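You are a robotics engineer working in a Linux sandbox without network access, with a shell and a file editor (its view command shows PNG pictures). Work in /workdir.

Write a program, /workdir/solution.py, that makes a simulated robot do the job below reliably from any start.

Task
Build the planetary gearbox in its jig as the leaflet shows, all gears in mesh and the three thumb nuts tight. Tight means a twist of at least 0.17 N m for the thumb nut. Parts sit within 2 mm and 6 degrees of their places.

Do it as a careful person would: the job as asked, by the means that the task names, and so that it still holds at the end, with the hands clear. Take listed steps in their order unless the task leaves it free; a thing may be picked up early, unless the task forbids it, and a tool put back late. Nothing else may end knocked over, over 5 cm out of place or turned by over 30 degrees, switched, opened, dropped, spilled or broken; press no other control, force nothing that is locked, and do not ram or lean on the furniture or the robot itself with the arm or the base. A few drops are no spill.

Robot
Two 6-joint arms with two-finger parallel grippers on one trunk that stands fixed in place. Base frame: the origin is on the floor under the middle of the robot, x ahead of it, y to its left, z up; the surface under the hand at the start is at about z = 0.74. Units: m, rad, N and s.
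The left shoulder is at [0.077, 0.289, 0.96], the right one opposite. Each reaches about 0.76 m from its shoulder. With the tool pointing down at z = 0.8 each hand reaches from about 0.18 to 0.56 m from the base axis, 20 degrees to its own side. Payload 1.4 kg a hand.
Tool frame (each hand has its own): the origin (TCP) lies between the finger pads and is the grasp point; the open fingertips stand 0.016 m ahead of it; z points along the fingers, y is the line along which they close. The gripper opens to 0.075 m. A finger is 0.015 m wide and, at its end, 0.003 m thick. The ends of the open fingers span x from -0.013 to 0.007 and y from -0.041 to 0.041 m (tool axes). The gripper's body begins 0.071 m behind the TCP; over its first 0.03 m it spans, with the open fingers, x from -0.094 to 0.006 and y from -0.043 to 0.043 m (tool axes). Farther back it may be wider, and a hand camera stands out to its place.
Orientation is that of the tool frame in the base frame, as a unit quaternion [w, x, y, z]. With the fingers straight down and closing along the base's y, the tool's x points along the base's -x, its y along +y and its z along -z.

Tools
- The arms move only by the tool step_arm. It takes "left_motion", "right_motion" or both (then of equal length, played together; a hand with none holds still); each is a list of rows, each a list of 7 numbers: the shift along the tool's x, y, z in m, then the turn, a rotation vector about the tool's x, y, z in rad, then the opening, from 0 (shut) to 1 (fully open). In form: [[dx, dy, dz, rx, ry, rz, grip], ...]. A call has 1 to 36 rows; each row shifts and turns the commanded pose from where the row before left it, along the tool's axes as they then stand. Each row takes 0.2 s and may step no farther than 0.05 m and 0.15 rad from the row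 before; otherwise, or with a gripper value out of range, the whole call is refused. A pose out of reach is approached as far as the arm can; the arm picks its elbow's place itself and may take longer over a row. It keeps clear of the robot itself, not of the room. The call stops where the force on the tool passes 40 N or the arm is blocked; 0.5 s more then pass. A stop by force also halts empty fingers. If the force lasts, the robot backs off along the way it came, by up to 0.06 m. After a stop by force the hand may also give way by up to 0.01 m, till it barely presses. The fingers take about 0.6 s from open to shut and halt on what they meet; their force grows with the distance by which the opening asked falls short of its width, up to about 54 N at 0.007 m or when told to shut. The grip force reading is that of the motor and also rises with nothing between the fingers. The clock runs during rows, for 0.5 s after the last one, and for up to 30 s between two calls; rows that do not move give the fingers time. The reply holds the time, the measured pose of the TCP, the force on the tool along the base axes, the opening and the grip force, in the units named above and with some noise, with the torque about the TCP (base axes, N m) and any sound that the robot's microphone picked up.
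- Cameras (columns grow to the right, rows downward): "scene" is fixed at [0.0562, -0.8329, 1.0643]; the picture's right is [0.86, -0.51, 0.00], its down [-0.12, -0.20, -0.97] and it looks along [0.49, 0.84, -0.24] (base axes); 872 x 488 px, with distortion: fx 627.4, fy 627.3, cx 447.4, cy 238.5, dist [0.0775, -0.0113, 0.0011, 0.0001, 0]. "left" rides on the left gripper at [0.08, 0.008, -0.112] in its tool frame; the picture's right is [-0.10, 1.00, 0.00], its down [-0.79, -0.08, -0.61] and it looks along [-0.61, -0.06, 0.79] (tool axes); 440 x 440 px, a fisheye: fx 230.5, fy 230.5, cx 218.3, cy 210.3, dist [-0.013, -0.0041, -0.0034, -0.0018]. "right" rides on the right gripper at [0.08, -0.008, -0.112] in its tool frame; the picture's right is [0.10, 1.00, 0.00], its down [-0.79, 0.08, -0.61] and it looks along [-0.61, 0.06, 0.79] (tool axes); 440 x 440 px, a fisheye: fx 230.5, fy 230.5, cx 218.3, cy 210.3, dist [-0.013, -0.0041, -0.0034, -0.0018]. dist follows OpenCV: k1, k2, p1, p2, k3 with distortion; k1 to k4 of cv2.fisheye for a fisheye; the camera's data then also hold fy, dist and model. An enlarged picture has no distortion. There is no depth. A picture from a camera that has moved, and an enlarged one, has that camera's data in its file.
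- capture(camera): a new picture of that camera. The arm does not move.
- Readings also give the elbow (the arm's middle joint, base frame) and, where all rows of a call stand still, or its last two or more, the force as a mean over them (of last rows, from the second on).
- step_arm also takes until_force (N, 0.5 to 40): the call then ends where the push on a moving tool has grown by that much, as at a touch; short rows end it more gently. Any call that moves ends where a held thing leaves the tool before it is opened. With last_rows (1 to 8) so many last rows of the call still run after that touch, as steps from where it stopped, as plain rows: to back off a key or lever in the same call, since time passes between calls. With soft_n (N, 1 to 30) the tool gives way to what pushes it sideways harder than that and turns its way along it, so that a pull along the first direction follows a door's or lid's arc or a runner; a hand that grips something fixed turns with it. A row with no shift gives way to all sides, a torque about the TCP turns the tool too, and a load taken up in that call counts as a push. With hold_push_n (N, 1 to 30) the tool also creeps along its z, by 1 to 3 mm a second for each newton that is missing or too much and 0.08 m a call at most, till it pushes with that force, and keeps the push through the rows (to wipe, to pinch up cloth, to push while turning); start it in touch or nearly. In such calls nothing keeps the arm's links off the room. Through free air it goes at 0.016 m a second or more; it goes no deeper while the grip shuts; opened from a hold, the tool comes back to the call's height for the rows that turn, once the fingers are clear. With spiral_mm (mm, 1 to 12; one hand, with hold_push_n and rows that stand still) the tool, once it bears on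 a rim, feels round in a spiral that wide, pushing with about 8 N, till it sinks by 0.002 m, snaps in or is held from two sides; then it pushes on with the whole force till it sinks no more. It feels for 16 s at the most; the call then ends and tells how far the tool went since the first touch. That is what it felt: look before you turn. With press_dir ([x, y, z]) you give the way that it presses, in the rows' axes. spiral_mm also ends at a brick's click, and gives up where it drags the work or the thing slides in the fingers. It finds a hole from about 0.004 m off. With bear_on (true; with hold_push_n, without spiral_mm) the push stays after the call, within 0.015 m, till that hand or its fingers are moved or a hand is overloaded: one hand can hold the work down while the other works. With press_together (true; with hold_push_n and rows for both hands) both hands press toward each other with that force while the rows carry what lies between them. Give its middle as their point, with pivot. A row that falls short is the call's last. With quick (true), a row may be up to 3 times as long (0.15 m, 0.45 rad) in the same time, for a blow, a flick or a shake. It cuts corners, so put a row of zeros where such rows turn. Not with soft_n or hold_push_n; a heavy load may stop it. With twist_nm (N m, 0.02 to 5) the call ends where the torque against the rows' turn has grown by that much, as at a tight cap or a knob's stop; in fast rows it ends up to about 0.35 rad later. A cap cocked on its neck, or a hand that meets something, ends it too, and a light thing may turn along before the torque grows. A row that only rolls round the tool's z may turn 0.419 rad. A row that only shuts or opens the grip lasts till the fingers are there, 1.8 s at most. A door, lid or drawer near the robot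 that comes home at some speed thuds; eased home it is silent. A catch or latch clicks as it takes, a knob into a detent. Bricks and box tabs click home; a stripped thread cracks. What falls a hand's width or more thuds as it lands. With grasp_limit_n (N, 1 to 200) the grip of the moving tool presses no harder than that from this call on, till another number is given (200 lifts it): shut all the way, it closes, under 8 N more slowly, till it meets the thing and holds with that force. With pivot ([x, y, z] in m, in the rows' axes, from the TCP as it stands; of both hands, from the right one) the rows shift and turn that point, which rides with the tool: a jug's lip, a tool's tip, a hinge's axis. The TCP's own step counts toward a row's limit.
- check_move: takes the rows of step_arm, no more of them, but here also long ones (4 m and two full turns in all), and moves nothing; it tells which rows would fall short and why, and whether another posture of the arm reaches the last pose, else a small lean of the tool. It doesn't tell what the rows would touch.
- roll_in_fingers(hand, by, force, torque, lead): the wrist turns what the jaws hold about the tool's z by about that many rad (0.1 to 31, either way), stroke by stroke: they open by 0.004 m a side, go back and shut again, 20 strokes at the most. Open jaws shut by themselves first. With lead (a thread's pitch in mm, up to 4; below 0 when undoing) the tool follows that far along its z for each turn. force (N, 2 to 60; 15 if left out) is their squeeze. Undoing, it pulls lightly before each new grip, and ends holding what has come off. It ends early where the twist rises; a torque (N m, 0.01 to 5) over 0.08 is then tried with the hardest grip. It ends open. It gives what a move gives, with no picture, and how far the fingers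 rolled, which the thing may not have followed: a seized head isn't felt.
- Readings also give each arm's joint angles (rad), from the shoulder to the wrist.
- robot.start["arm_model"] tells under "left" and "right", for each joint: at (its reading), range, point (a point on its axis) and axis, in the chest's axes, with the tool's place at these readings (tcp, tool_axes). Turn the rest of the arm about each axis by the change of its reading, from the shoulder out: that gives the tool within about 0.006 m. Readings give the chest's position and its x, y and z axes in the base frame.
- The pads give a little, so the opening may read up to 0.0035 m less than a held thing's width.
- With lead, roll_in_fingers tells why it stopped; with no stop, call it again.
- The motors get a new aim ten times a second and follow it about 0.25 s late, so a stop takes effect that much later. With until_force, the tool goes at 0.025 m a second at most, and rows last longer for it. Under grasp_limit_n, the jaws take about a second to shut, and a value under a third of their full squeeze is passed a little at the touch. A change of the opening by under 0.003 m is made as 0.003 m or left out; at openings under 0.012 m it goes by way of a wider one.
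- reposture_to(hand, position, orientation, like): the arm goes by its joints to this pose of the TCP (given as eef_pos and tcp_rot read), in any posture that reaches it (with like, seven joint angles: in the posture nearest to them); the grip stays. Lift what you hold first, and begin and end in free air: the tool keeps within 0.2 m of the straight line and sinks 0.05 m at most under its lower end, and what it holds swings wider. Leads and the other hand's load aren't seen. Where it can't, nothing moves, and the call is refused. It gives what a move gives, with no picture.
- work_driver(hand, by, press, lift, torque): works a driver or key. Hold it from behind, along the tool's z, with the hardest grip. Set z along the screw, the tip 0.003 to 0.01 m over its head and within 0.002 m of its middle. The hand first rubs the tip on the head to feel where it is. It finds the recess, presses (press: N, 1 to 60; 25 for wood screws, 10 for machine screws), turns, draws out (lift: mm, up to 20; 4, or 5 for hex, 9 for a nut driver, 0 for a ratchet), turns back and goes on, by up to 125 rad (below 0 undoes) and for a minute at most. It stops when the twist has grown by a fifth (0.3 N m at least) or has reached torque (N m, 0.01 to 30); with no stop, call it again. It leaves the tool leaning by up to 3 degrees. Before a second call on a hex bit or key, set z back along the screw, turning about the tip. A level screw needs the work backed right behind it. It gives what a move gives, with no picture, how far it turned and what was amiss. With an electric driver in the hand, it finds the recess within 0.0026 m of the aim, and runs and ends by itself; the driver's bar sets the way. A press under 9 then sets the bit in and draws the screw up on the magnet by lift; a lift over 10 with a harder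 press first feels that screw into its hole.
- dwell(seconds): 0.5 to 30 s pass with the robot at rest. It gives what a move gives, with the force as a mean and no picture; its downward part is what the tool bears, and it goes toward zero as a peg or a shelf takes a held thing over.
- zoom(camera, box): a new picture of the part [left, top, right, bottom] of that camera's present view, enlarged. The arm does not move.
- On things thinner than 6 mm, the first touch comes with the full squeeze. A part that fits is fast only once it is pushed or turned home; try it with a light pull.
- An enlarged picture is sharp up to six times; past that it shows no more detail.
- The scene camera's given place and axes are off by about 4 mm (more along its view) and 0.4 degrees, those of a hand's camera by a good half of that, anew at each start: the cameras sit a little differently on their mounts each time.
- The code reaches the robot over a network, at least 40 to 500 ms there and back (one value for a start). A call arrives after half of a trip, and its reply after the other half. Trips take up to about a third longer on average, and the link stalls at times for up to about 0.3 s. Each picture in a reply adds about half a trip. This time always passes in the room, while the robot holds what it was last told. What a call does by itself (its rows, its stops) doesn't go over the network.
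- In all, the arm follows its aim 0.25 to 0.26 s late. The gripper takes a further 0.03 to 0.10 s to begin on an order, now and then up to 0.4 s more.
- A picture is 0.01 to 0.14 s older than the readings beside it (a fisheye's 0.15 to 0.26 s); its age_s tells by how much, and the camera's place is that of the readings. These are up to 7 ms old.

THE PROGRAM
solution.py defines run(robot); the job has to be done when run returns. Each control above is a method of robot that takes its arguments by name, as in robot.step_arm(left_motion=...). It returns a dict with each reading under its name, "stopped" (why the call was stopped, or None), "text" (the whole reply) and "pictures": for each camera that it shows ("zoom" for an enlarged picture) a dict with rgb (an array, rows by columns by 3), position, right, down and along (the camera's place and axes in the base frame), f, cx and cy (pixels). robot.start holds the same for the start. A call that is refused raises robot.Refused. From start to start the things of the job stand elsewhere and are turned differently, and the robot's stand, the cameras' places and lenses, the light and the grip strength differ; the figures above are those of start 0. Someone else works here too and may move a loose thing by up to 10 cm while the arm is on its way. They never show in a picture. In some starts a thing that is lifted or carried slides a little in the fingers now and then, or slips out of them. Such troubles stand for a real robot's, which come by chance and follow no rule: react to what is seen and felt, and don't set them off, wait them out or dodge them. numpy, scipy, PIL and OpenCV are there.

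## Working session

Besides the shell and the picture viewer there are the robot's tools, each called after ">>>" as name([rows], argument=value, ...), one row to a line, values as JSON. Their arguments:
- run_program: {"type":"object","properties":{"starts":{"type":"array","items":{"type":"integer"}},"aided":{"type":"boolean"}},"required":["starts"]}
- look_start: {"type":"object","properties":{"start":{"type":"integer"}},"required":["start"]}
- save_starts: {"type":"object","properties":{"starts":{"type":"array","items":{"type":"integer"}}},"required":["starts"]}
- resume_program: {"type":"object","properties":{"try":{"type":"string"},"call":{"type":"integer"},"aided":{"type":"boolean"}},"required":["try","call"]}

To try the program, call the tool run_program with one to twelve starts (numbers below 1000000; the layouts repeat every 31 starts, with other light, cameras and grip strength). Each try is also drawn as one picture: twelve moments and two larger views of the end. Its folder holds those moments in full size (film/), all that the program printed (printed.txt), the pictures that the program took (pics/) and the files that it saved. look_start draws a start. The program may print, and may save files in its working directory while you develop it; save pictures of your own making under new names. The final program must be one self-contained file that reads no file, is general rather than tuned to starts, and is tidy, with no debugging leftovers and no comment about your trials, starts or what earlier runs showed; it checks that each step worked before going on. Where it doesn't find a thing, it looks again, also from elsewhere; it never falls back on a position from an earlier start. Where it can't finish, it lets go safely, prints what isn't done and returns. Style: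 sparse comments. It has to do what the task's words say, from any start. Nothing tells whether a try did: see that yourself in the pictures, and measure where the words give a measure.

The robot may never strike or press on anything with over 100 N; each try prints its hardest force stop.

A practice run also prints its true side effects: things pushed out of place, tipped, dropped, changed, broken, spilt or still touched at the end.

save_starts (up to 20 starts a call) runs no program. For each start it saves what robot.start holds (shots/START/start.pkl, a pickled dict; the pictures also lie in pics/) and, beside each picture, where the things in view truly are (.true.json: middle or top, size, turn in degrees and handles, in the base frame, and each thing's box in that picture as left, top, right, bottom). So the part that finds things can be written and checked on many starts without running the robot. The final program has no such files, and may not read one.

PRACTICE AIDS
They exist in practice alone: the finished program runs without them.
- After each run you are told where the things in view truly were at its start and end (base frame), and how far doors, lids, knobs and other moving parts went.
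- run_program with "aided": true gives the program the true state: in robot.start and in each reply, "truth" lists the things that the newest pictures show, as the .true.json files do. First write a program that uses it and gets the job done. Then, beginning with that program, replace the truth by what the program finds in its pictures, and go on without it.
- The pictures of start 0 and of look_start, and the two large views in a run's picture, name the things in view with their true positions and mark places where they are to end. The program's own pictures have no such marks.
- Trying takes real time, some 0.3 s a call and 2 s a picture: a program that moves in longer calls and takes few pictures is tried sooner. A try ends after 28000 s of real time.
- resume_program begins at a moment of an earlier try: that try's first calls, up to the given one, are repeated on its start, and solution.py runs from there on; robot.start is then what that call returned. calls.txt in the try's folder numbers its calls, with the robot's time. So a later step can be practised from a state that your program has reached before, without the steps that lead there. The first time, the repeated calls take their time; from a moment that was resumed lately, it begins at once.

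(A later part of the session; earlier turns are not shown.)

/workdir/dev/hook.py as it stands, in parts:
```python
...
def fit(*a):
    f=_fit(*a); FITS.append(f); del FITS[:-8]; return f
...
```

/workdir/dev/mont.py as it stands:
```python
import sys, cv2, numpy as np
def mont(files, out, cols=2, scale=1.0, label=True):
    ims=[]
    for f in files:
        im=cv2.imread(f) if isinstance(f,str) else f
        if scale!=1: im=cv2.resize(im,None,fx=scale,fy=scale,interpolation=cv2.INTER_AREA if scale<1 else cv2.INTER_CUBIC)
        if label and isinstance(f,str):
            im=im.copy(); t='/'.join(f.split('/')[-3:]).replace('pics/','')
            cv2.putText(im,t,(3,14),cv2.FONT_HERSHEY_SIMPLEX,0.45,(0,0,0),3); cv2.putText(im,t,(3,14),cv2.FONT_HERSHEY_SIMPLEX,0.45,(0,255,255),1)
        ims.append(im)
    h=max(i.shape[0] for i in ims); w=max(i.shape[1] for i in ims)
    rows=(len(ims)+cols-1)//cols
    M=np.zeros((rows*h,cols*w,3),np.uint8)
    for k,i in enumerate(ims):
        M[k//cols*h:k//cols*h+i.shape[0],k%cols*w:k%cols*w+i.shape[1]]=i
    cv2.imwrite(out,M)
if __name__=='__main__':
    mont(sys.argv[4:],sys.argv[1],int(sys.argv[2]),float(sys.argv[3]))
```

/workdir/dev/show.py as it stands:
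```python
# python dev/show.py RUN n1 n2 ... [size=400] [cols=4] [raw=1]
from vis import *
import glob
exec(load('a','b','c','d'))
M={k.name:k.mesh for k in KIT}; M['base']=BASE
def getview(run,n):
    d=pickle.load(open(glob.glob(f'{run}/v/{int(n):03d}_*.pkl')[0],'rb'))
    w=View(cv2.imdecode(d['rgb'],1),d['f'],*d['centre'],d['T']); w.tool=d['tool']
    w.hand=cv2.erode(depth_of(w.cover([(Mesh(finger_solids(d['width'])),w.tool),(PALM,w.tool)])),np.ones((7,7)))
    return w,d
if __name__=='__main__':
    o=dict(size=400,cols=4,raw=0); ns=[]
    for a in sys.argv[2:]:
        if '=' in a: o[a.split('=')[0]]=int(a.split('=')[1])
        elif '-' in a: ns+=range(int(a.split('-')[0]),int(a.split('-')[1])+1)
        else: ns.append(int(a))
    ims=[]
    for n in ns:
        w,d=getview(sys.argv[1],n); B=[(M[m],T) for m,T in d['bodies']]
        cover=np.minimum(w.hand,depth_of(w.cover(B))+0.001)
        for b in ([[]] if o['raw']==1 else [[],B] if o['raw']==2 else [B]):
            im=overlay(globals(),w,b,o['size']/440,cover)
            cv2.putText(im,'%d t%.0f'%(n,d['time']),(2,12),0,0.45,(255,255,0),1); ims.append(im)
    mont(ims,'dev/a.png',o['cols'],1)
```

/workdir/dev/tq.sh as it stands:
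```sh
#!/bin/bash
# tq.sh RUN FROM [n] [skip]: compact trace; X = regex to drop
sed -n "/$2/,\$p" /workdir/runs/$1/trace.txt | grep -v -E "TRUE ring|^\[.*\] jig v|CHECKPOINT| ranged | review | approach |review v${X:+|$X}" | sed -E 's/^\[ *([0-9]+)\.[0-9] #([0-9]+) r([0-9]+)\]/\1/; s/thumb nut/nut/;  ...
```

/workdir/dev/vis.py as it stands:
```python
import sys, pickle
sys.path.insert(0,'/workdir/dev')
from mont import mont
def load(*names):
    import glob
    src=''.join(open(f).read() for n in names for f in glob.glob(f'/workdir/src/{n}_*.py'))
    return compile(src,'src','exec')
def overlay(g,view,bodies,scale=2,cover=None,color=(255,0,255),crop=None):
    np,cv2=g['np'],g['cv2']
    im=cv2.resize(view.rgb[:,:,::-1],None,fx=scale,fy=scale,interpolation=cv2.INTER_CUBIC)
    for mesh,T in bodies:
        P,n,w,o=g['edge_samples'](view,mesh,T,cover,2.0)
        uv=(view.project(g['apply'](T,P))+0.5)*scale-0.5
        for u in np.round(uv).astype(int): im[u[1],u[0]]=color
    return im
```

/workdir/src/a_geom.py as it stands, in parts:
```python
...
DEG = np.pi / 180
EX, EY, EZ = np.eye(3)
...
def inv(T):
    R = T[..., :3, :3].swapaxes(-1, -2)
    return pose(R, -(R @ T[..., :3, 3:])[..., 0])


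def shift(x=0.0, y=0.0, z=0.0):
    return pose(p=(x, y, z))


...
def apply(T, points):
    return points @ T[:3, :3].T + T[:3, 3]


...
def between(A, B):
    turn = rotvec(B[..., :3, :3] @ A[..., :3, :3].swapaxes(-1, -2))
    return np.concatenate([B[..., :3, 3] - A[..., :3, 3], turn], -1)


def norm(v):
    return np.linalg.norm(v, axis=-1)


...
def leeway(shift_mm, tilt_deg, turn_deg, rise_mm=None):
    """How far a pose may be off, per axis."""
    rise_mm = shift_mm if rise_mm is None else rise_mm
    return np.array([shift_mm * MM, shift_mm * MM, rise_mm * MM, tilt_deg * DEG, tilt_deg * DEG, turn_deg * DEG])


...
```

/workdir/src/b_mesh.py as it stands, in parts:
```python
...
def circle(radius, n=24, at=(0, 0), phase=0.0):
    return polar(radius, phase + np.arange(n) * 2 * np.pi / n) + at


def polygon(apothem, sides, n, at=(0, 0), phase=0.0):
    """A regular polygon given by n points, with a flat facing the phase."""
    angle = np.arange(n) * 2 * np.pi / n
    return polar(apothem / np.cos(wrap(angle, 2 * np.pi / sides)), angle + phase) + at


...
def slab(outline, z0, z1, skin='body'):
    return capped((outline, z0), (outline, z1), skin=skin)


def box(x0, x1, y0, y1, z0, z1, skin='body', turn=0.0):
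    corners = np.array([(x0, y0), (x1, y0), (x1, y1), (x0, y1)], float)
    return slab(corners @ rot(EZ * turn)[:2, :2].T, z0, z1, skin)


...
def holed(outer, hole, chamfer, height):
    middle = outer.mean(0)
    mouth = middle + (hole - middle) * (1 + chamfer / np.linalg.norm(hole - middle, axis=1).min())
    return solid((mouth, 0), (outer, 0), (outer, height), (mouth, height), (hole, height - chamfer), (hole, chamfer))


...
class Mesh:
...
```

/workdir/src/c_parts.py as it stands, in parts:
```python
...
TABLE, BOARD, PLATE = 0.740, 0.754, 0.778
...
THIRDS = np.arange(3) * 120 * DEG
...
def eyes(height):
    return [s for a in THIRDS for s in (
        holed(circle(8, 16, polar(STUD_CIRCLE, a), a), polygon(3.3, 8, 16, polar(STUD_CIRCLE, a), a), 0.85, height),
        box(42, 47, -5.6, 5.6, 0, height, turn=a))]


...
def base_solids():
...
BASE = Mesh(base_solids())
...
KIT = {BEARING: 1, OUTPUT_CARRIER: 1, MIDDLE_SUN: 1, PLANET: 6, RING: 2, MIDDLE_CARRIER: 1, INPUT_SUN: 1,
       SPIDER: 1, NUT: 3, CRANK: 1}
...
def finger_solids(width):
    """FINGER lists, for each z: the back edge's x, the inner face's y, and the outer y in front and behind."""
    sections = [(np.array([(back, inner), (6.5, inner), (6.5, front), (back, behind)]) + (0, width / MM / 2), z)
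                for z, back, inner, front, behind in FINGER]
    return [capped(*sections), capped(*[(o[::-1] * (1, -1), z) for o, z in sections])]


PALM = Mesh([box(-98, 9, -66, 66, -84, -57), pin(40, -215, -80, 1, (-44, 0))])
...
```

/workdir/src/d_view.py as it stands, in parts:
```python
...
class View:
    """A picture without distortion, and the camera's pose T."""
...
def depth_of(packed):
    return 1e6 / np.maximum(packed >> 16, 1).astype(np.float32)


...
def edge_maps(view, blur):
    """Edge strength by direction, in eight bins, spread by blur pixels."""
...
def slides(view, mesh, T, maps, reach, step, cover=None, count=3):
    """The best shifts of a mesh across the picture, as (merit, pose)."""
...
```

View /workdir/dev/a.png

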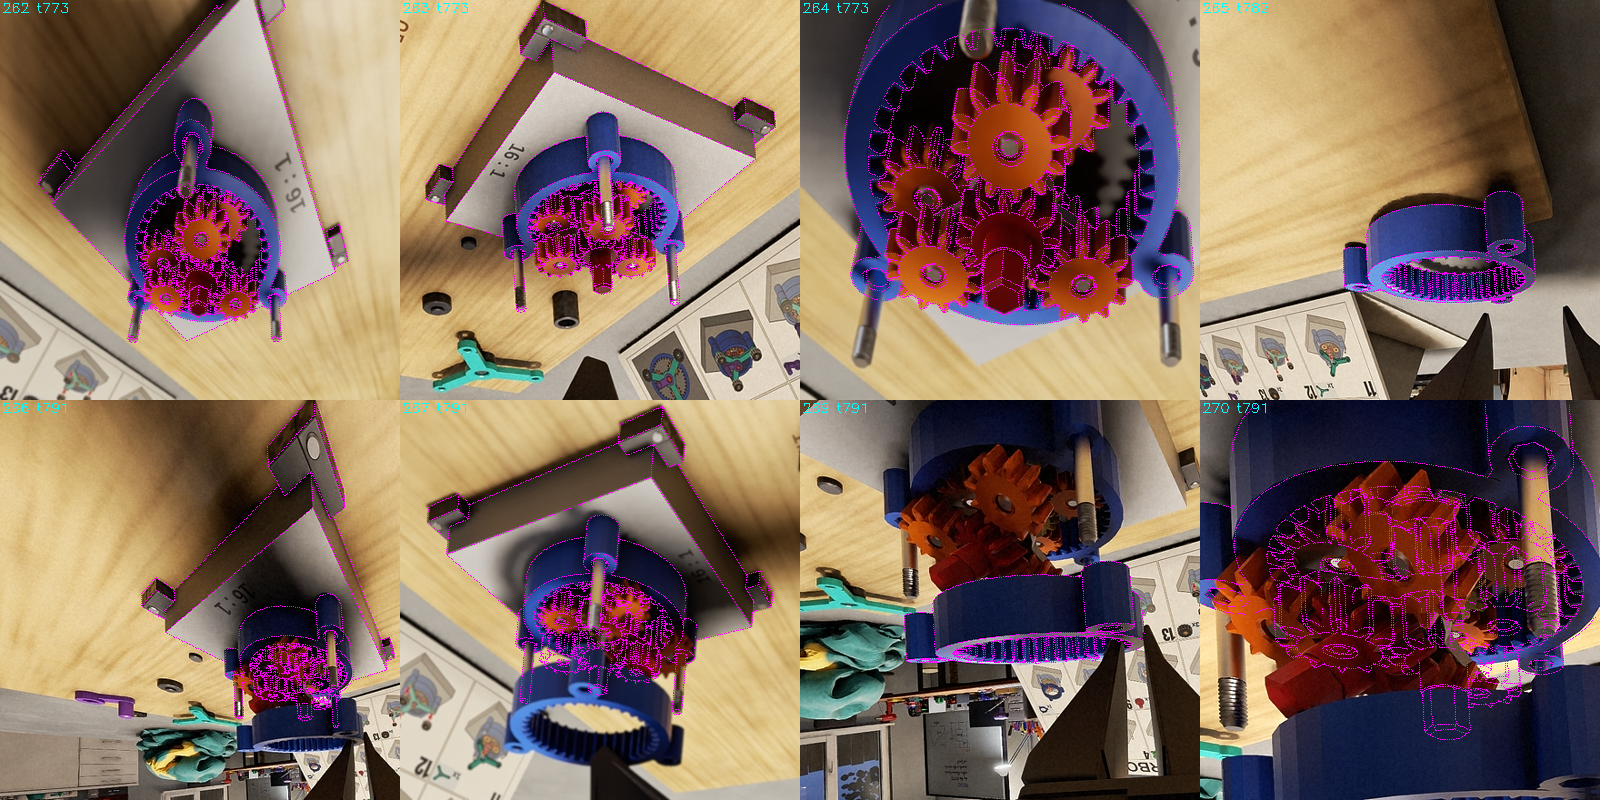

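```bash
cd /workdir; grep -E "jig v(40[4-9]|41[0-5]) |ranged v4[01]" runs/022_start4/trace.txt | cut -c1-140; python dev/show.py runs/022_start4 404 407 409 411 412 413 414 415 size=400 cols=4; X="goal|scan|lacking|SURVEY|lower|TRUE (planet|middle|input|output)" dev/tq.sh 022_start4 "^\[1507.*SCREW" 45
```

```text
[1397.1 #862 r4652] jig v404 edge 0.58 n 241 change [-0.2 -0.7 -1.3 -2.1 -3.6 0.2]
[1401.0 #864 r4657] jig v405 edge 0.72 n 441 change [-0.3 -0.2 -1.5 2.0 3.7 -0.4]
[1401.0 #865 r4658]  ranged v406 no edge 0.25 n 27 miss -0.2 angle 70
[1410.9 #875 r4672] jig v409 edge 0.49 n 279 change [-1.5 -0.6 0.5 -0.2 -0.7 0.5]
[1410.9 #876 r4673] jig v410 edge 0.70 n 438 change [1.7 0.4 -2.4 2.1 4.4 -0.9]
[1410.9 #877 r4675]  ranged v411 no edge 0.16 n 34 miss -0.3 angle 74
[1419.7 #881 r4689] jig v413 edge 0.61 n 313 change [3.3 1.5 0.2 2.2 3.8 -0.8]
[1419.7 #882 r4690] jig v414 edge 0.77 n 441 change [-1.8 -1.4 -2.2 -0.0 0.6 -0.1]
1507 SCREW right pitch 28 range 97 -47 [52.0 0.0 50.9]
1507 TRUE gearbox spider [-18.7 25.9 45.5] yaw 31 tilt 0
1507 TRUE nut [-36.6 -31.1 56.0] yaw -40 tilt 0
1520 NUT v448 0.14 z 49.75 [0.1 -0.3] tilt 0.5 jig [485.5 -80.4]
1531 TROUBLE the nut lost
1534 id v449 nut no edge 0.39 col 0.32 n 165 tilt 39 [-30.0 119.1 -13.2] low 752.0
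1534 id v450 nut no edge 0.36 col 0.43 n 189 tilt 44 [80.5 63.4 -11.9] low 751.8
1534 id v451 nut no edge 0.33 col 0.40 n 145 tilt 113 [65.5 -138.0 -6.1] low 752.5
1534 id v452 nut no edge 0.27 col 0.03 n 134 tilt 105 [1.2 -9.2 55.3] low 815.6
1534 id v453 nut no edge 0.30 col 0.35 n 162 tilt 5 [-33.5 115.0 -12.1] low 755.5
1534 id v454 nut no edge 0.37 col 0.43 n 193 tilt 42 [79.1 61.9 -10.1] low 753.8
1534 id v455 nut no edge 0.23 col 0.13 n 119 tilt 71 [58.0 -116.8 -8.7] low 751.2
1534 id v456 nut OK edge 0.63 col 0.59 n 304 tilt 0 [-39.4 -30.1 55.3] low 821.8
1534 PICK nut right lean 21 in part 21 tilt 0 w 24.20 slack 0.72
1548 id v458 nut OK edge 0.64 col 0.93 n 483 tilt 1 [-40.0 -30.3 56.0] low 822.5
1554 picked width 23.8 [0.2 0.5 1.1 0.1 -0.2 -0.3] [-0.7 -1.6 1.0]
1554 TRUE gearbox spider [-2.7 17.0 53.6] yaw 118 tilt 7
1554 TRUE nut [52.3 -3.7 68.0] yaw 47 tilt 7
1560 NO SIDE VIEW
1560 held v461 nut edge 0.56 width 23.8 change [-0.3 0.2 1.1 2.1 -6.6 0.6]
1560 TROUBLE the nut cannot be put in as it is held
1560 SET DOWN nut
1560 TRUE gearbox spider [-2.8 17.1 61.6] yaw 118 tilt 6
1564 held v463 nut edge 0.54 width 23.8 change [0.0 0.1 -0.1 -0.0 -0.1 -0.0]
1564 TRUE gearbox spider [-106.2 144.6 48.9] yaw 109 tilt 4
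1564 TRUE nut [-55.1 115.9 60.4] yaw 37 tilt 4
1570 STOP r14 the force on the tool passed i
1570 TEXT ['stops so far: 1, the hardest at 46 N']
1570 TROUBLE the right arm was stopped on its way
1570 SET DOWN nut
1571 TEXT ['stops so far: 1, the hardest at 46 N']
1571 held v464 nut edge 0.51 width 24.1 change [-0.2 -0.2 -10.0 1.0 5.2 0.1]
1571 TRUE gearbox spider [-96.2 156.6 43.8] yaw 102 tilt 0
1575 STOP r5 the force on the tool passed i
1575 TEXT ['stops so far: 2, the hardest at 47 N']
1575 TROUBLE the right arm was stopped on its way
1575 SET DOWN nut
1577 TEXT ['stops so far: 2, the hardest at 47 N']
1577 held v465 nut edge 0.45 width 23.9 change [0.7 0.4 0.1 -3.4 1.1 -2.7]
1581 TEXT ['stops so far: 2, the hardest at 47 N']
1581 TRUE gearbox spider [-94.2 158.6 43.8] yaw 101 tilt 0
1584 STOP r9 the force on the tool passed i
1584 TEXT ['stops so far: 3, the hardest at 47 N']
1584 TROUBLE the right arm was stopped on its way
1584 SET DOWN nut
```

View /workdir/dev/a.png

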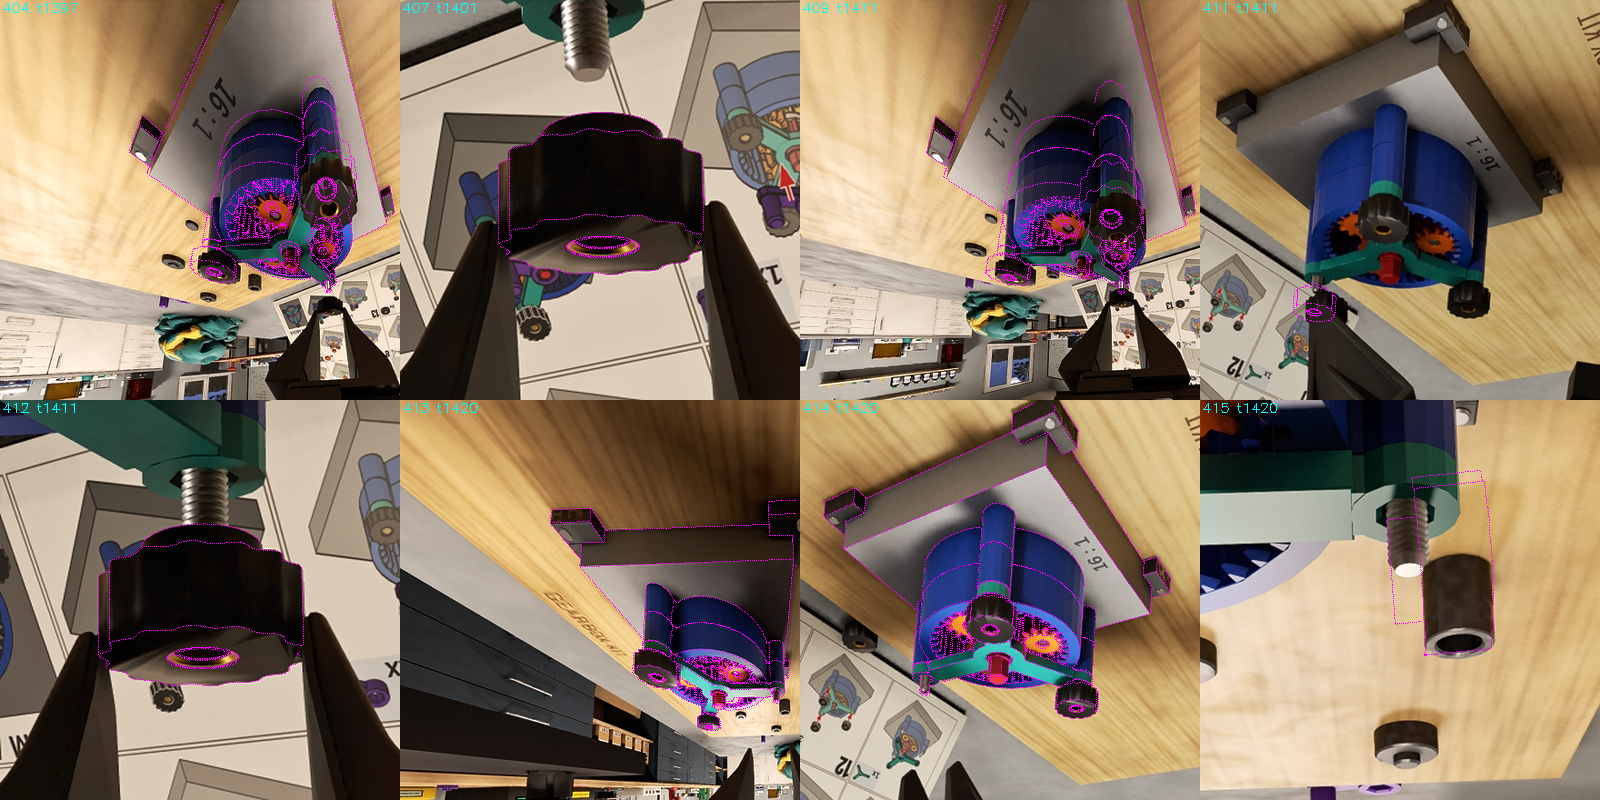

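```bash
cd /workdir; cat dev/show.py | head -40; cat dev/ed.py; sed -n 1,113p src/a_geom.py | grep -n "def " ; sed -n 1,100p src/d_view.py | grep -n "def \|class "; grep -n "def leeway" -A4 src/a_geom.py; sed -n 1,44p src/b_mesh.py
```

```text
# python dev/show.py RUN n1 n2 ... [size=400] [cols=4] [raw=1]
from vis import *
import glob
exec(load('a','b','c','d'))
M={k.name:k.mesh for k in KIT}; M['base']=BASE
def getview(run,n):
    d=pickle.load(open(glob.glob(f'{run}/v/{int(n):03d}_*.pkl')[0],'rb'))
    w=View(cv2.imdecode(d['rgb'],1),d['f'],*d['centre'],d['T']); w.tool=d['tool']
    w.hand=cv2.erode(depth_of(w.cover([(Mesh(finger_solids(d['width'])),w.tool),(PALM,w.tool)])),np.ones((7,7)))
    return w,d
if __name__=='__main__':
    o=dict(size=400,cols=4,raw=0); ns=[]
    for a in sys.argv[2:]:
        if '=' in a: o[a.split('=')[0]]=int(a.split('=')[1])
        elif '-' in a: ns+=range(int(a.split('-')[0]),int(a.split('-')[1])+1)
        else: ns.append(int(a))
    ims=[]
    for n in ns:
        w,d=getview(sys.argv[1],n); B=[(M[m],T) for m,T in d['bodies']]
        cover=np.minimum(w.hand,depth_of(w.cover(B))+0.001)
        for b in ([[]] if o['raw']==1 else [[],B] if o['raw']==2 else [B]):
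            im=overlay(globals(),w,b,o['size']/440,cover)
            cv2.putText(im,'%d t%.0f'%(n,d['time']),(2,12),0,0.45,(255,255,0),1); ims.append(im)
    mont(ims,'dev/a.png',o['cols'],1)
def ed(path,*pairs):
    path='/workdir/'+path; s=open(path).read()
    for a,b in zip(pairs[::2],pairs[1::2]):
        assert s.count(a)==1,(path,s.count(a),a[:70])
        s=s.replace(a,b)
    open(path,'w').write(s)
23:def rot(v):
27:def rotvec(R):
31:def pose(R=np.eye(3), p=(0, 0, 0)):
37:def inv(T):
42:def shift(x=0.0, y=0.0, z=0.0):
46:def about(axis, angle):
50:def spin(angle):
54:def raised(T, height):
58:def apply(T, points):
62:def moved(T, step):
67:def between(A, B):
72:def norm(v):
76:def unit(v):
80:def wrap(angle, period=2 * np.pi):
84:def tilt_of(T):
88:def yaw_of(T):
92:def aligning(a, b):
101:def polar(radius, angle):
105:def leeway(shift_mm, tilt_deg, turn_deg, rise_mm=None):
111:def pointing(heading, pitch):
7:class View:
10:    def __init__(self, rgb, f, cx, cy, T):
16:    def pixels(self, X):
19:    def project(self, P):
22:    def ray(self, uv):
26:    def on_level(self, uv, z):
30:    def inside(self, uv, margin=0):
33:    def turned(self, R, middle, cell, half):
44:    def draw(self, mesh, T):
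72:    def cover(self, bodies):
81:def depth_of(packed):
85:def face_of(packed):
89:def edge_samples(view, mesh, T, cover, spacing):
105:def leeway(shift_mm, tilt_deg, turn_deg, rise_mm=None):
106-    """How far a pose may be off, per axis."""
107-    rise_mm = shift_mm if rise_mm is None else rise_mm
108-    return np.array([shift_mm * MM, shift_mm * MM, rise_mm * MM, tilt_deg * DEG, tilt_deg * DEG, turn_deg * DEG])
109-


# ---------------------------------------------------------------- meshes (sizes in mm)

def circle(radius, n=24, at=(0, 0), phase=0.0):
    return polar(radius, phase + np.arange(n) * 2 * np.pi / n) + at


def polygon(apothem, sides, n, at=(0, 0), phase=0.0):
    """A regular polygon given by n points, with a flat facing the phase."""
    angle = np.arange(n) * 2 * np.pi / n
    return polar(apothem / np.cos(wrap(angle, 2 * np.pi / sides)), angle + phase) + at


def mirrored(half, turn=0.0):
    half = np.array(half, float)
    return np.vstack([half * (1, -1), half[::-1]]) @ rot(EZ * turn)[:2, :2].T


def solid(*rings, skin='body'):
    """A closed surface through (outline, z) rings: up the outside, down the inside."""
    return np.array([np.c_[o, np.full(len(o), z)] for o, z in rings]) * MM, skin


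def capped(*rings, skin='body'):
    first, last = [(o * 0 + o.mean(0), z) for o, z in (rings[0], rings[-1])]
    return solid(first, *rings, last, skin=skin)


def turned(profile, at=(0, 0), skin='body', n=24):
    return solid(*[(circle(r, n, at), z) for r, z in profile], skin=skin)


def slab(outline, z0, z1, skin='body'):
    return capped((outline, z0), (outline, z1), skin=skin)


def box(x0, x1, y0, y1, z0, z1, skin='body', turn=0.0):
    corners = np.array([(x0, y0), (x1, y0), (x1, y1), (x0, y1)], float)
    return slab(corners @ rot(EZ * turn)[:2, :2].T, z0, z1, skin)


def pin(radius, z0, z1, chamfer, at=(0, 0), skin='steel'):
    return turned([(0, z0), (radius, z0), (radius, z1 - chamfer), (radius - chamfer, z1), (0, z1)], at, skin)
```

```bash
cd /workdir; cat > dev/t42.py <<'EOF'
# statistics of jig fits in a run: tilt and offset from the calibrated pose
from vis import *
import glob
exec(load('a','b','c','d'))
for run in sorted(glob.glob('runs/%s_start*'%sys.argv[1])):
    S=pickle.load(open(run+'/state_s.pkl','rb')); J=S['jig']; rows=[]
    for f in sorted(glob.glob(run+'/v/*_jig.pkl')):
        d=pickle.load(open(f,'rb')); n=int(f.split('/')[-1].split('_')[0])
        if n<=S['nv'] or len(d['bodies'])>17 : continue
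        T=d['bodies'][0][1]; b=between(J,T)
        rows.append((n,len(d['bodies'])-1,np.linalg.norm(d['T'][:3,3]-J[:3,3]),*(b[:3]*1e3),*(b[3:]/DEG),d['arm']=='right'))
    R=np.array(rows); R=R[R[:,0]<460]
    for lab,m in (('own',R[:,2]<0.36),('side',R[:,2]>=0.36)):
        for l2,m2 in (('early',R[:,1]<13),('late',R[:,1]>=13)):
            Q=R[m&m2]
            if len(Q): print(run[5:],lab,l2,len(Q),'med',np.median(Q[:,3:9],0).round(1),'sd',Q[:,3:9].std(0).round(1),'max',np.abs(Q[:,3:9]).max(0).round(1))
EOF
OMP_NUM_THREADS=1 python dev/t42.py 022 | sed 's/  */ /g'
```

```text
022_start0 own early 57 med [-1.2 0.4 -0.9 -0.1 -0.1 0.1] sd [1. 2. 1. 0.3 0.2 0.2] max [3.7 4.7 3.6 0.7 0.7 0.6]
022_start0 own late 42 med [ 2.4 -1.2 -0.3 0.3 0.7 0.2] sd [2.1 2.4 2.7 1. 1.3 0.7] max [ 8.6 9.1 12.1 4.4 5.2 3.9]
022_start0 side early 57 med [ 0.1 -0.5 0.7 -0.1 0.1 0.1] sd [0.5 1.5 0.4 0.1 0.1 0.1] max [1.1 3.2 1.4 0.2 0.3 0.3]
022_start0 side late 42 med [ 0.5 0.7 1.1 -0.2 0.1 0.1] sd [3.7 2.9 6.7 0.7 1. 0.6] max [12.2 13.4 28. 2.4 3.7 2.2]
022_start1 own early 44 med [-0.3 0.7 0.3 0.1 -0.1 0.1] sd [0.5 1.2 0.7 0.2 0.1 0.1] max [1.2 2.6 2.5 0.5 0.4 0.4]
022_start1 own late 35 med [-0.9 -0.4 0.1 -0. 0.2 0.1] sd [0.6 0.8 0.5 0.2 0.2 0.2] max [2.5 2.1 1.7 0.6 0.7 0.5]
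022_start1 side early 44 med [ 0. -0.2 -1. -0.3 0.1 0.1] sd [0.3 0.8 0.5 0.3 0.1 0.1] max [0.6 1.8 2.2 0.4 0.2 0.2]
022_start1 side late 35 med [-0.3 0.4 -2. 0.2 0.1 -0. ] sd [0.6 0.8 0.8 0.3 0. 0.2] max [1.8 1.9 2.5 0.4 0.2 0.3]
022_start11 own early 42 med [-0.6 0.1 -0.4 0. 0. 0. ] sd [0.9 1.3 0.6 0.2 0.2 0.2] max [2.3 2.5 1.3 0.4 0.6 0.4]
022_start11 own late 44 med [-0.5 -2.4 -0.6 0. 0.1 0.1] sd [1.2 1.4 0.8 0.3 0.5 0.1] max [2.2 3.3 2.7 0.7 0.9 0.5]
022_start11 side early 42 med [-0.3 -0.9 -0.1 -0.2 0.2 -0.1] sd [0.5 0.7 0.2 0.2 0. 0.2] max [1.2 2.3 0.8 0.3 0.3 0.4]
022_start11 side late 44 med [-0.4 -0.2 -0.1 -0.2 0.2 -0.1] sd [0.4 0.5 0.3 0.1 0. 0.2] max [1.4 1.1 0.9 0.3 0.3 0.3]
022_start12 own early 77 med [-0.6 0.7 0.2 -0. 0.2 0. ] sd [0.7 1.3 1. 0.2 0.2 0.1] max [2.7 2.8 2.4 0.4 0.7 0.3]
022_start12 side early 77 med [-0. -2.7 1.6 0.2 0.2 -0. ] sd [0.5 1.4 1.2 0. 0.1 0.1] max [1.1 3.2 2. 0.2 0.3 0.3]
022_start21 own early 42 med [-0.7 -0.3 -0.2 -0. -0.1 0.1] sd [0.6 1. 0.8 0.1 0.1 0.1] max [1.7 2.2 2.1 0.3 0.3 0.4]
022_start21 own late 48 med [ 0.5 0.2 0.1 0.2 -0.1 0. ] sd [1.1 1.7 1.9 3.3 2.6 0.5] max [ 3.3 3.6 6. 13.5 13. 2.4]
022_start21 side early 42 med [-1.6 -1. -1.6 -0. 0.1 -0.2] sd [0.7 0.5 0.6 0. 0.1 0.2] max [2.5 2.4 2.1 0.1 0.2 0.4]
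022_start21 side late 48 med [-0.9 -0.1 -1.9 -0. 0.1 -0.2] sd [1.3 0.5 1.9 2.5 2.2 0.7] max [ 7.7 2.3 12.7 13.5 11.4 4.7]
022_start23 own early 41 med [-1.2 0.1 -1.2 -0. -0.1 -0. ] sd [0.7 0.9 0.9 0.1 0.1 0.1] max [2.3 1.9 3.4 0.5 0.3 0.3]
022_start23 own late 54 med [-1. -2.5 -1.4 -0. 0. 0. ] sd [1.8 1. 1.4 0.5 0.4 0.2] max [4.8 4. 9.8 2.5 1.3 0.4]
022_start23 side early 41 med [-0.3 1.1 1.1 0.1 0.3 -0.2] sd [0.4 2.2 0.5 0.1 0.1 0.1] max [1. 3.1 2.1 0.2 0.4 0.3]
022_start23 side late 54 med [-0.6 2.1 1.3 0.1 0.4 -0.1] sd [0.6 2.5 0.4 0.1 0.1 0.2] max [1.8 3.9 2.9 0.2 0.5 0.5]
022_start24 own early 76 med [-0.8 -1.2 -0.5 0. -0.1 -0.1] sd [2.1 1.8 3.1 0.4 1. 0.6] max [ 7.6 9.5 20.9 3.3 6.4 5. ]
022_start24 side early 76 med [ 0.2 -0.8 0.8 -0.2 0.1 -0.3] sd [1.8 1.7 3.3 0.1 1.2 0.5] max [12.8 10.9 22.9 1. 8.2 3.2]
022_start3 own early 47 med [-0.2 0.2 0.3 0.1 -0.1 0.1] sd [0.5 0.8 0.7 0.1 0.1 0.1] max [1.6 1.7 1.9 0.4 0.4 0.2]
022_start3 own late 34 med [ 0.1 0.6 0.4 -0.1 0.1 -0. ] sd [0.5 0.8 0.5 0.2 0.5 0.2] max [1.6 2.2 2. 0.7 1.1 0.5]
022_start3 side early 47 med [-1.6 -0.7 -0.4 0.1 0. -0.2] sd [0.5 0.6 0.4 0.1 0.1 0.1] max [2.5 2.1 2. 0.2 0.4 0.3]
022_start3 side late 34 med [-1. 0.2 -0.5 0.1 0.1 -0.3] sd [0.2 0.4 0.2 0. 0. 0.1] max [1.2 1.1 1.2 0.1 0.1 0.4]
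022_start4 own early 53 med [-0.7 0.1 -0.1 -0. -0.1 0.1] sd [0.6 0.8 0.5 0.1 0.1 0.1] max [1.8 1.9 1.3 0.4 0.3 0.4]
022_start4 own late 42 med [-1. 0.1 -0. -0. 0. 0.2] sd [2.2 3. 1. 0.9 0.9 0.6] max [15. 19.4 5.1 4.4 4.2 3.9]
022_start4 side early 53 med [-1. -1. -1.4 -0.1 0.2 -0.1] sd [0.6 0.6 0.3 0.1 0. 0.2] max [2.4 2.2 2.2 0.2 0.3 0.3]
022_start4 side late 41 med [-1.4 -0.6 -1.8 -0. 0.3 -0.1] sd [0.4 0.6 0.2 0.1 0. 0.1] max [2. 2.3 2.2 0.2 0.3 0.3]
022_start5 own early 29 med [-0.7 -0.3 -0.3 0.1 -0.1 0.1] sd [0.6 0.7 0.8 0.1 0.1 0.1] max [2.3 1.6 2.8 0.4 0.3 0.3]
022_start5 side early 29 med [-0.8 1.2 -1.2 -0.2 0.2 0.2] sd [0.6 0.8 0.5 0.1 0. 0.1] max [2.1 2.8 1.6 0.3 0.3 0.4]
022_start6 own early 52 med [-0.9 -0.7 -0.6 0.1 -0.1 0.1] sd [0.6 1. 0.7 0.1 0.1 0.1] max [1.9 3.1 2.1 0.3 0.4 0.2]
022_start6 own late 46 med [-0.2 -2.4 -1. 0.1 0.1 -0.1] sd [0.8 1.2 0.7 0.2 0.4 0.2] max [2.6 4.1 2.4 0.7 2. 0.4]
022_start6 side early 52 med [ 0. -1.7 1.8 -0. 0.1 -0.2] sd [0.4 0.7 0.7 0.1 0.1 0.1] max [1.2 3.5 2.6 0.7 0.2 0.3]
022_start6 side late 46 med [ 0.2 -0.4 2.1 -0. 0.1 -0.1] sd [0.4 0.3 0.2 0. 0. 0.1] max [1. 1.2 2.5 0.1 0.2 0.3]
022_start9 own early 54 med [-0.4 0. -0.2 0.1 -0.2 0.1] sd [0.9 1.2 0.9 0.2 0.1 0.2] max [1.9 3. 3.3 0.6 0.5 0.5]
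022_start9 own late 49 med [ 2.2 -2.6 -0.6 0.1 0.1 0.1] sd [1. 1.1 0.9 0.2 0.2 0.1] max [3.2 3.1 3.2 0.7 0.5 0.4]
022_start9 side early 54 med [-0.2 0.2 -1.8 -0. 0.2 0. ] sd [0.4 0.9 0.5 0.1 0. 0.1] max [1. 2.4 2.3 0.2 0.2 0.2]
022_start9 side late 49 med [ 0.3 1.1 -1.6 -0. 0.2 0.1] sd [0.3 0.2 0.2 0. 0. 0.1] max [1. 1.6 2.3 0.1 0.2 0.2]
```

```bash
cd /workdir; cat > dev/t43.py <<'EOF'
# refit stored jig views with the housing mesh and a level prior
from vis import *
import glob
exec(load('a','b','c','d'))
M={k.name:k.mesh for k in KIT}; M['base']=BASE
def housing(rings,spider):
    h=19.3*rings
    shell=[slab(circle(44.6,36,phase=5*DEG),0,h)]+eyes(h) if rings else []
    top=[(r+EZ*0.0391,s) for r,s in eyes(5.5)+[holed(circle(14.6), polygon(6.3, 12, 24), 0.9, 5.5)]+[box(10, 44.5, -7, 7, 0, 5.5, turn=a) for a in THIRDS]] if spider else []
    return Mesh(base_solids()+shell+top)
H=[housing(0,0),housing(1,0),housing(2,0),housing(2,1)]
def getview(f):
    d=pickle.load(open(f,'rb'))
    w=View(cv2.imdecode(d['rgb'],1),d['f'],*d['centre'],d['T']); w.tool=d['tool']
    w.hand=cv2.erode(depth_of(w.cover([(Mesh(finger_solids(d['width'])),w.tool),(PALM,w.tool)])),np.ones((7,7)))
    return w,d
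def new(view,built,J,tilt=0.4,use=True):
    fixed=[b for b in built if b[0] in('ring','spider')] if use else []
    mesh=H[len(fixed)]
    cover=np.minimum(view.hand,cv2.erode(depth_of(view.cover([(M[n],J@T) for n,T in built if not(use and n in('ring','spider'))])),np.ones((3,3))))
    starts=[J]+[T for _,T in slides(view,mesh,J,edge_maps(view,2.5),18,3,cover)]
    out=[]
    for T in starts:
        sight=T[:3,3]-view.T[:3,3]; T=shift(*sight*(PLATE-T[2,3])/sight[2])@T
        out.append(fit([view],mesh,T,leeway(6,tilt,1,2.5),(12,8,5,3),[cover]))
    return max(out,key=lambda f:f.score-5*norm((f.T-J)[:3,3]))
run=sys.argv[1]; lo,hi=int(sys.argv[2]),int(sys.argv[3])
S=pickle.load(open(run+'/state_s.pkl','rb')); J=S['jig']; ims=[]
for f in sorted(glob.glob(run+'/v/*_jig.pkl')):
    n=int(f.split('/')[-1].split('_')[0])
    if not lo<=n<=hi: continue
    w,d=getview(f); T=d['bodies'][0][1]; built=[(m,inv(T)@P) for m,P in d['bodies'][1:]]
    if norm(w.T[:3,3]-J[:3,3])>0.36: continue
    P=np.array([0,0,0.04]); a=new(w,built,J); b=new(w,built,J,use=False)
    show=lambda X:str(np.r_[(apply(X,P)-apply(J,P))*1e3,between(J,X)[3:]/DEG].round(1))
    print(n,len(built),'old',show(T),'new %.2f %d'%(a.score,a.count),show(a.T),'base %.2f'%b.score,show(b.T))
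EOF
export OMP_NUM_THREADS=1; (python dev/t43.py runs/022_start21 330 410 > dev/o1.txt &  python dev/t43.py runs/022_start4 395 450 > dev/o2.txt; wait); sed 's/  */ /g' dev/o1.txt; echo; sed 's/  */ /g' dev/o2.txt
```

```text
330 15 old [-0.5 1.3 1. -0.5 0.6 -0.2] new 0.67 914 [-0.6 1.1 0.8 -0.4 0.4 -0. ] base 0.73 [-0.6 1.1 0.8 -0.4 0.4 -0. ]
334 16 old [ 2.4 1.1 0.5 -0.5 0.3 -0.1] new 0.75 738 [ 2.3 0.3 -0.1 0.1 0.1 -0. ] base 0.76 [ 2.2 0.7 0.1 -0.1 -0. -0.1]
337 16 old [ 2.1 2.2 0.7 -0.5 0.3 -0.1] new 0.73 714 [2. 1.5 0.4 0.1 0.1 0. ] base 0.77 [ 1.9 1.9 0.6 -0.2 0. -0.1]
340 16 old [ 2.7 1.9 0.9 -0.2 0.5 -0.1] new 0.73 723 [2.4 1.5 0.7 0.1 0.2 0. ] base 0.74 [ 2.3 1.9 1.1 -0.2 0.1 -0.1]
343 16 old [ 2.4 1.4 -0.2 -0.3 0.7 -0.2] new 0.74 706 [ 2. 0.9 -0.5 0. 0.3 -0. ] base 0.76 [ 1.8 1.2 -0.4 -0.2 0.1 -0.1]
346 16 old [ 1. 1.6 0.5 -0.4 -0.4 -0. ] new 0.73 712 [1.3 0.9 0.4 0.1 0. 0. ] base 0.75 [ 1.2 1.3 0.4 -0.2 -0.2 -0. ]
349 16 old [ 0.4 2.7 0.1 -0.5 -0.4 0.1] new 0.73 701 [ 0.8 2.1 0. 0.1 -0. 0.2] base 0.74 [ 0.7 2.4 0.2 -0.2 -0.1 0.1]
352 16 old [ 0.8 2.2 0.1 -0.4 -0.4 0. ] new 0.73 714 [ 1.2 1.6 0.1 0.1 -0. 0.1] base 0.73 [ 1.1 2. 0.3 -0.2 -0.2 0. ]
355 16 old [ 0.7 1.7 0.2 -0.4 -0.4 0. ] new 0.73 699 [1.1 1.2 0.2 0.1 0. 0.1] base 0.75 [ 0.9 1.5 0.2 -0.1 -0.2 -0. ]
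358 16 old [ 1.3 1.7 0.2 -0.5 -0.4 -0.1] new 0.72 720 [ 1.7 1. 0.2 0.1 -0. 0. ] base 0.74 [ 1.5 1.4 0.3 -0.2 -0.2 -0.1]
361 16 old [ 0.3 2.6 -0.5 -0.5 -0.4 0.1] new 0.73 695 [ 0.6 1.9 -0.5 0.1 0. 0.1] base 0.75 [ 0.4 2.3 -0.3 -0.2 -0.2 0.1]
364 16 old [ 0.7 1.7 0.4 -0. 0.4 0.2] new 0.70 687 [0.5 1.5 0. 0.1 0.1 0.3] base 0.71 [0.5 1.6 0.3 0. 0.2 0.2]
368 16 old [ 0.2 -1.4 -0.6 0.1 0. -0.2] new 0.69 557 [ 0.2 -0.5 -1.3 -0. -0.1 -0.2] base 0.76 [ 0.2 -1.3 -0.5 0. 0. -0.1]
373 16 old [-0.5 -4.8 -0.8 2.3 -1.4 -0.2] new 0.73 610 [ 0.3 -1.2 -1.5 0.1 -0.1 -0.3] base 0.71 [ 0.3 -1.1 -1.2 -0. -0. -0.2]
377 16 old [-0.5 -4.9 0.5 2.1 -1.3 0. ] new 0.76 572 [ 0.3 -1.6 -0.5 0.1 -0.2 -0.1] base 0.77 [ 0.4 -1.6 -0.1 0. -0.1 -0.1]
382 16 old [-1.2 -5.8 -0.8 3.1 -1.5 0.1] new 0.79 595 [-0.3 -0.7 -1.5 0.1 -0.2 0. ] base 0.81 [-0.3 -0.8 -1.1 -0. -0.1 0. ]
386 16 old [-1.9 -4.3 0.5 3.6 -2. 0.3] new 0.79 584 [-0.6 1.2 -0.3 0.1 -0.2 0.2] base 0.80 [-0.5 1.1 -0. 0. -0.1 0.2]
391 16 old [-2.3 -6.3 -1.3 4.1 -2.5 0.3] new 0.75 656 [-0.9 -0.2 -1.8 0. -0.1 0.1] base 0.78 [-0.9 -0.2 -1.5 -0. -0.1 0.1]
395 16 old [-2.1 -7.1 -0.2 5.2 -3.7 0.3] new 0.77 645 [ 0.1 -0.6 -0.3 0. -0.2 0.1] base 0.79 [ 0.1 -0.6 -0.1 -0. -0.2 0.1]
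400 16 old [ 0.4 -7.5 -5.5 6.3 0.1 0.9] new 0.77 683 [-0.4 -0.3 -1. 0.1 -0.1 0.1] base 0.78 [-0.5 -0.3 -0.8 0. -0.1 0.1]
404 16 old [ 0.6 -7.7 -5.9 7.1 0.1 0.9] new 0.77 679 [-0.3 -0.3 -0.3 0.1 -0.2 0.1] base 0.79 [-0.3 -0.3 -0.1 0. -0.2 0.1]

396 16 old [-1.6 0.9 0.1 -0.4 -0.8 0.2] new 0.77 463 [-1.1 0.5 0.4 -0. -0.2 0.1] base 0.78 [-1. 0.6 0.5 -0.1 -0.1 0.1]
399 16 old [-1.5 0.8 1. -0.1 0.1 0.4] new 0.69 655 [-1.6 0.8 0.6 -0.1 -0. 0.4] base 0.68 [-1.5 0.8 0.9 -0.1 0. 0.4]
404 16 old [-4.2 1.6 -0.4 -2.2 -3.5 0.6] new 0.64 595 [-0.1 -0.1 -1. -0.1 -0.2 0. ] base 0.66 [-0. 0.1 -0.6 -0.1 -0.1 -0. ]
409 16 old [-6.1 1.1 0. -2.3 -4.2 1. ] new 0.64 668 [-0.7 -0.6 -0.7 -0.1 -0.1 -0.2] base 0.67 [-0.6 -0.5 -0.3 -0. 0.1 -0.2]
413 16 old [-0.2 1. 0.4 -0.1 -0.4 0.3] new 0.62 590 [-0.2 0.5 -0.4 -0.1 0.1 -0.1] base 0.63 [ 0. 0.8 -0. -0. -0. 0. ]
416 16 old [-0.8 0.8 -0.4 0.2 0. -0.2] new 0.74 513 [-0.9 1.1 -0.5 -0. -0.1 -0.2] base 0.75 [-0.7 1. -0.2 0. 0.1 -0.1]
419 16 old [-0.8 1.6 -0.5 -0. -0.5 -0.2] new 0.74 610 [-0.8 1.6 -0.2 0. -0.3 -0.4] base 0.72 [-0.6 1.4 0.2 0.1 -0.1 -0.2]
433 16 old [ 0. -0.1 -0.7 -0.2 -0.1 0. ] new 0.63 699 [-0.1 -0.2 -0.9 -0.1 -0.1 0.1] base 0.66 [ 0. -0.2 -0.6 -0.1 -0.1 0. ]
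438 16 old [-0.8 -1.2 -0.8 0.1 0.2 0.1] new 0.62 697 [-1.1 -1.2 -1. -0.1 -0.2 0.2] base 0.67 [-0.9 -1.2 -0.8 0. 0.1 0.1]
442 16 old [-1.7 0.2 -3.8 0.6 0.2 0.1] new 0.60 563 [-1.8 0.2 -3.8 0.3 0.3 0. ] base 0.62 [-1.7 0.8 -3. 0.1 -0. 0.2]
446 17 old [-9.5 0.5 0.9 4.9 4.5 1. ] new 0.15 838 [-5.5 -1.3 0.9 0. 0. 0.6] base 0.23 [-15.1 6. 0.2 0. -0.1 1.5]
```

```bash
cd /workdir; grep -E "v44[2-8] " runs/022_start4/trace.txt | cut -c1-140; python dev/show.py runs/022_start4 442-448 size=400 cols=4
```

```text
[1507.5 #938 r4877] jig v442 edge 0.63 n 291 change [-0.9 1.7 -3.0 0.5 0.0 -0.0]
[1507.5 #939 r4882] jig v443 edge 0.77 n 461 change [0.9 -2.9 2.3 -0.7 0.1 -0.0]
[1507.5 #940 r4888] identify v444 thumb nut OK edge 0.67 col 0.79 n 352 tilt 0 [52.2 -0.3 57.8] low 824.4
[1507.5 #940 r4888]  ranged v445 by -0.1 edge 0.61 n 68 miss -0.0 angle 126
[1520.5 #943 r4964] jig v446 edge 0.22 n 386 change [-10.8 3.3 5.0 4.3 4.3 0.9]
[1520.5 #944 r4965] jig v447 edge 0.63 n 560 change [-13.8 13.8 2.4 -0.8 0.0 1.1]
[1520.5 #945 r4966] NUT v448 0.14 z 49.75 [0.1 -0.3] tilt 0.5 jig [485.5 -80.4]
```

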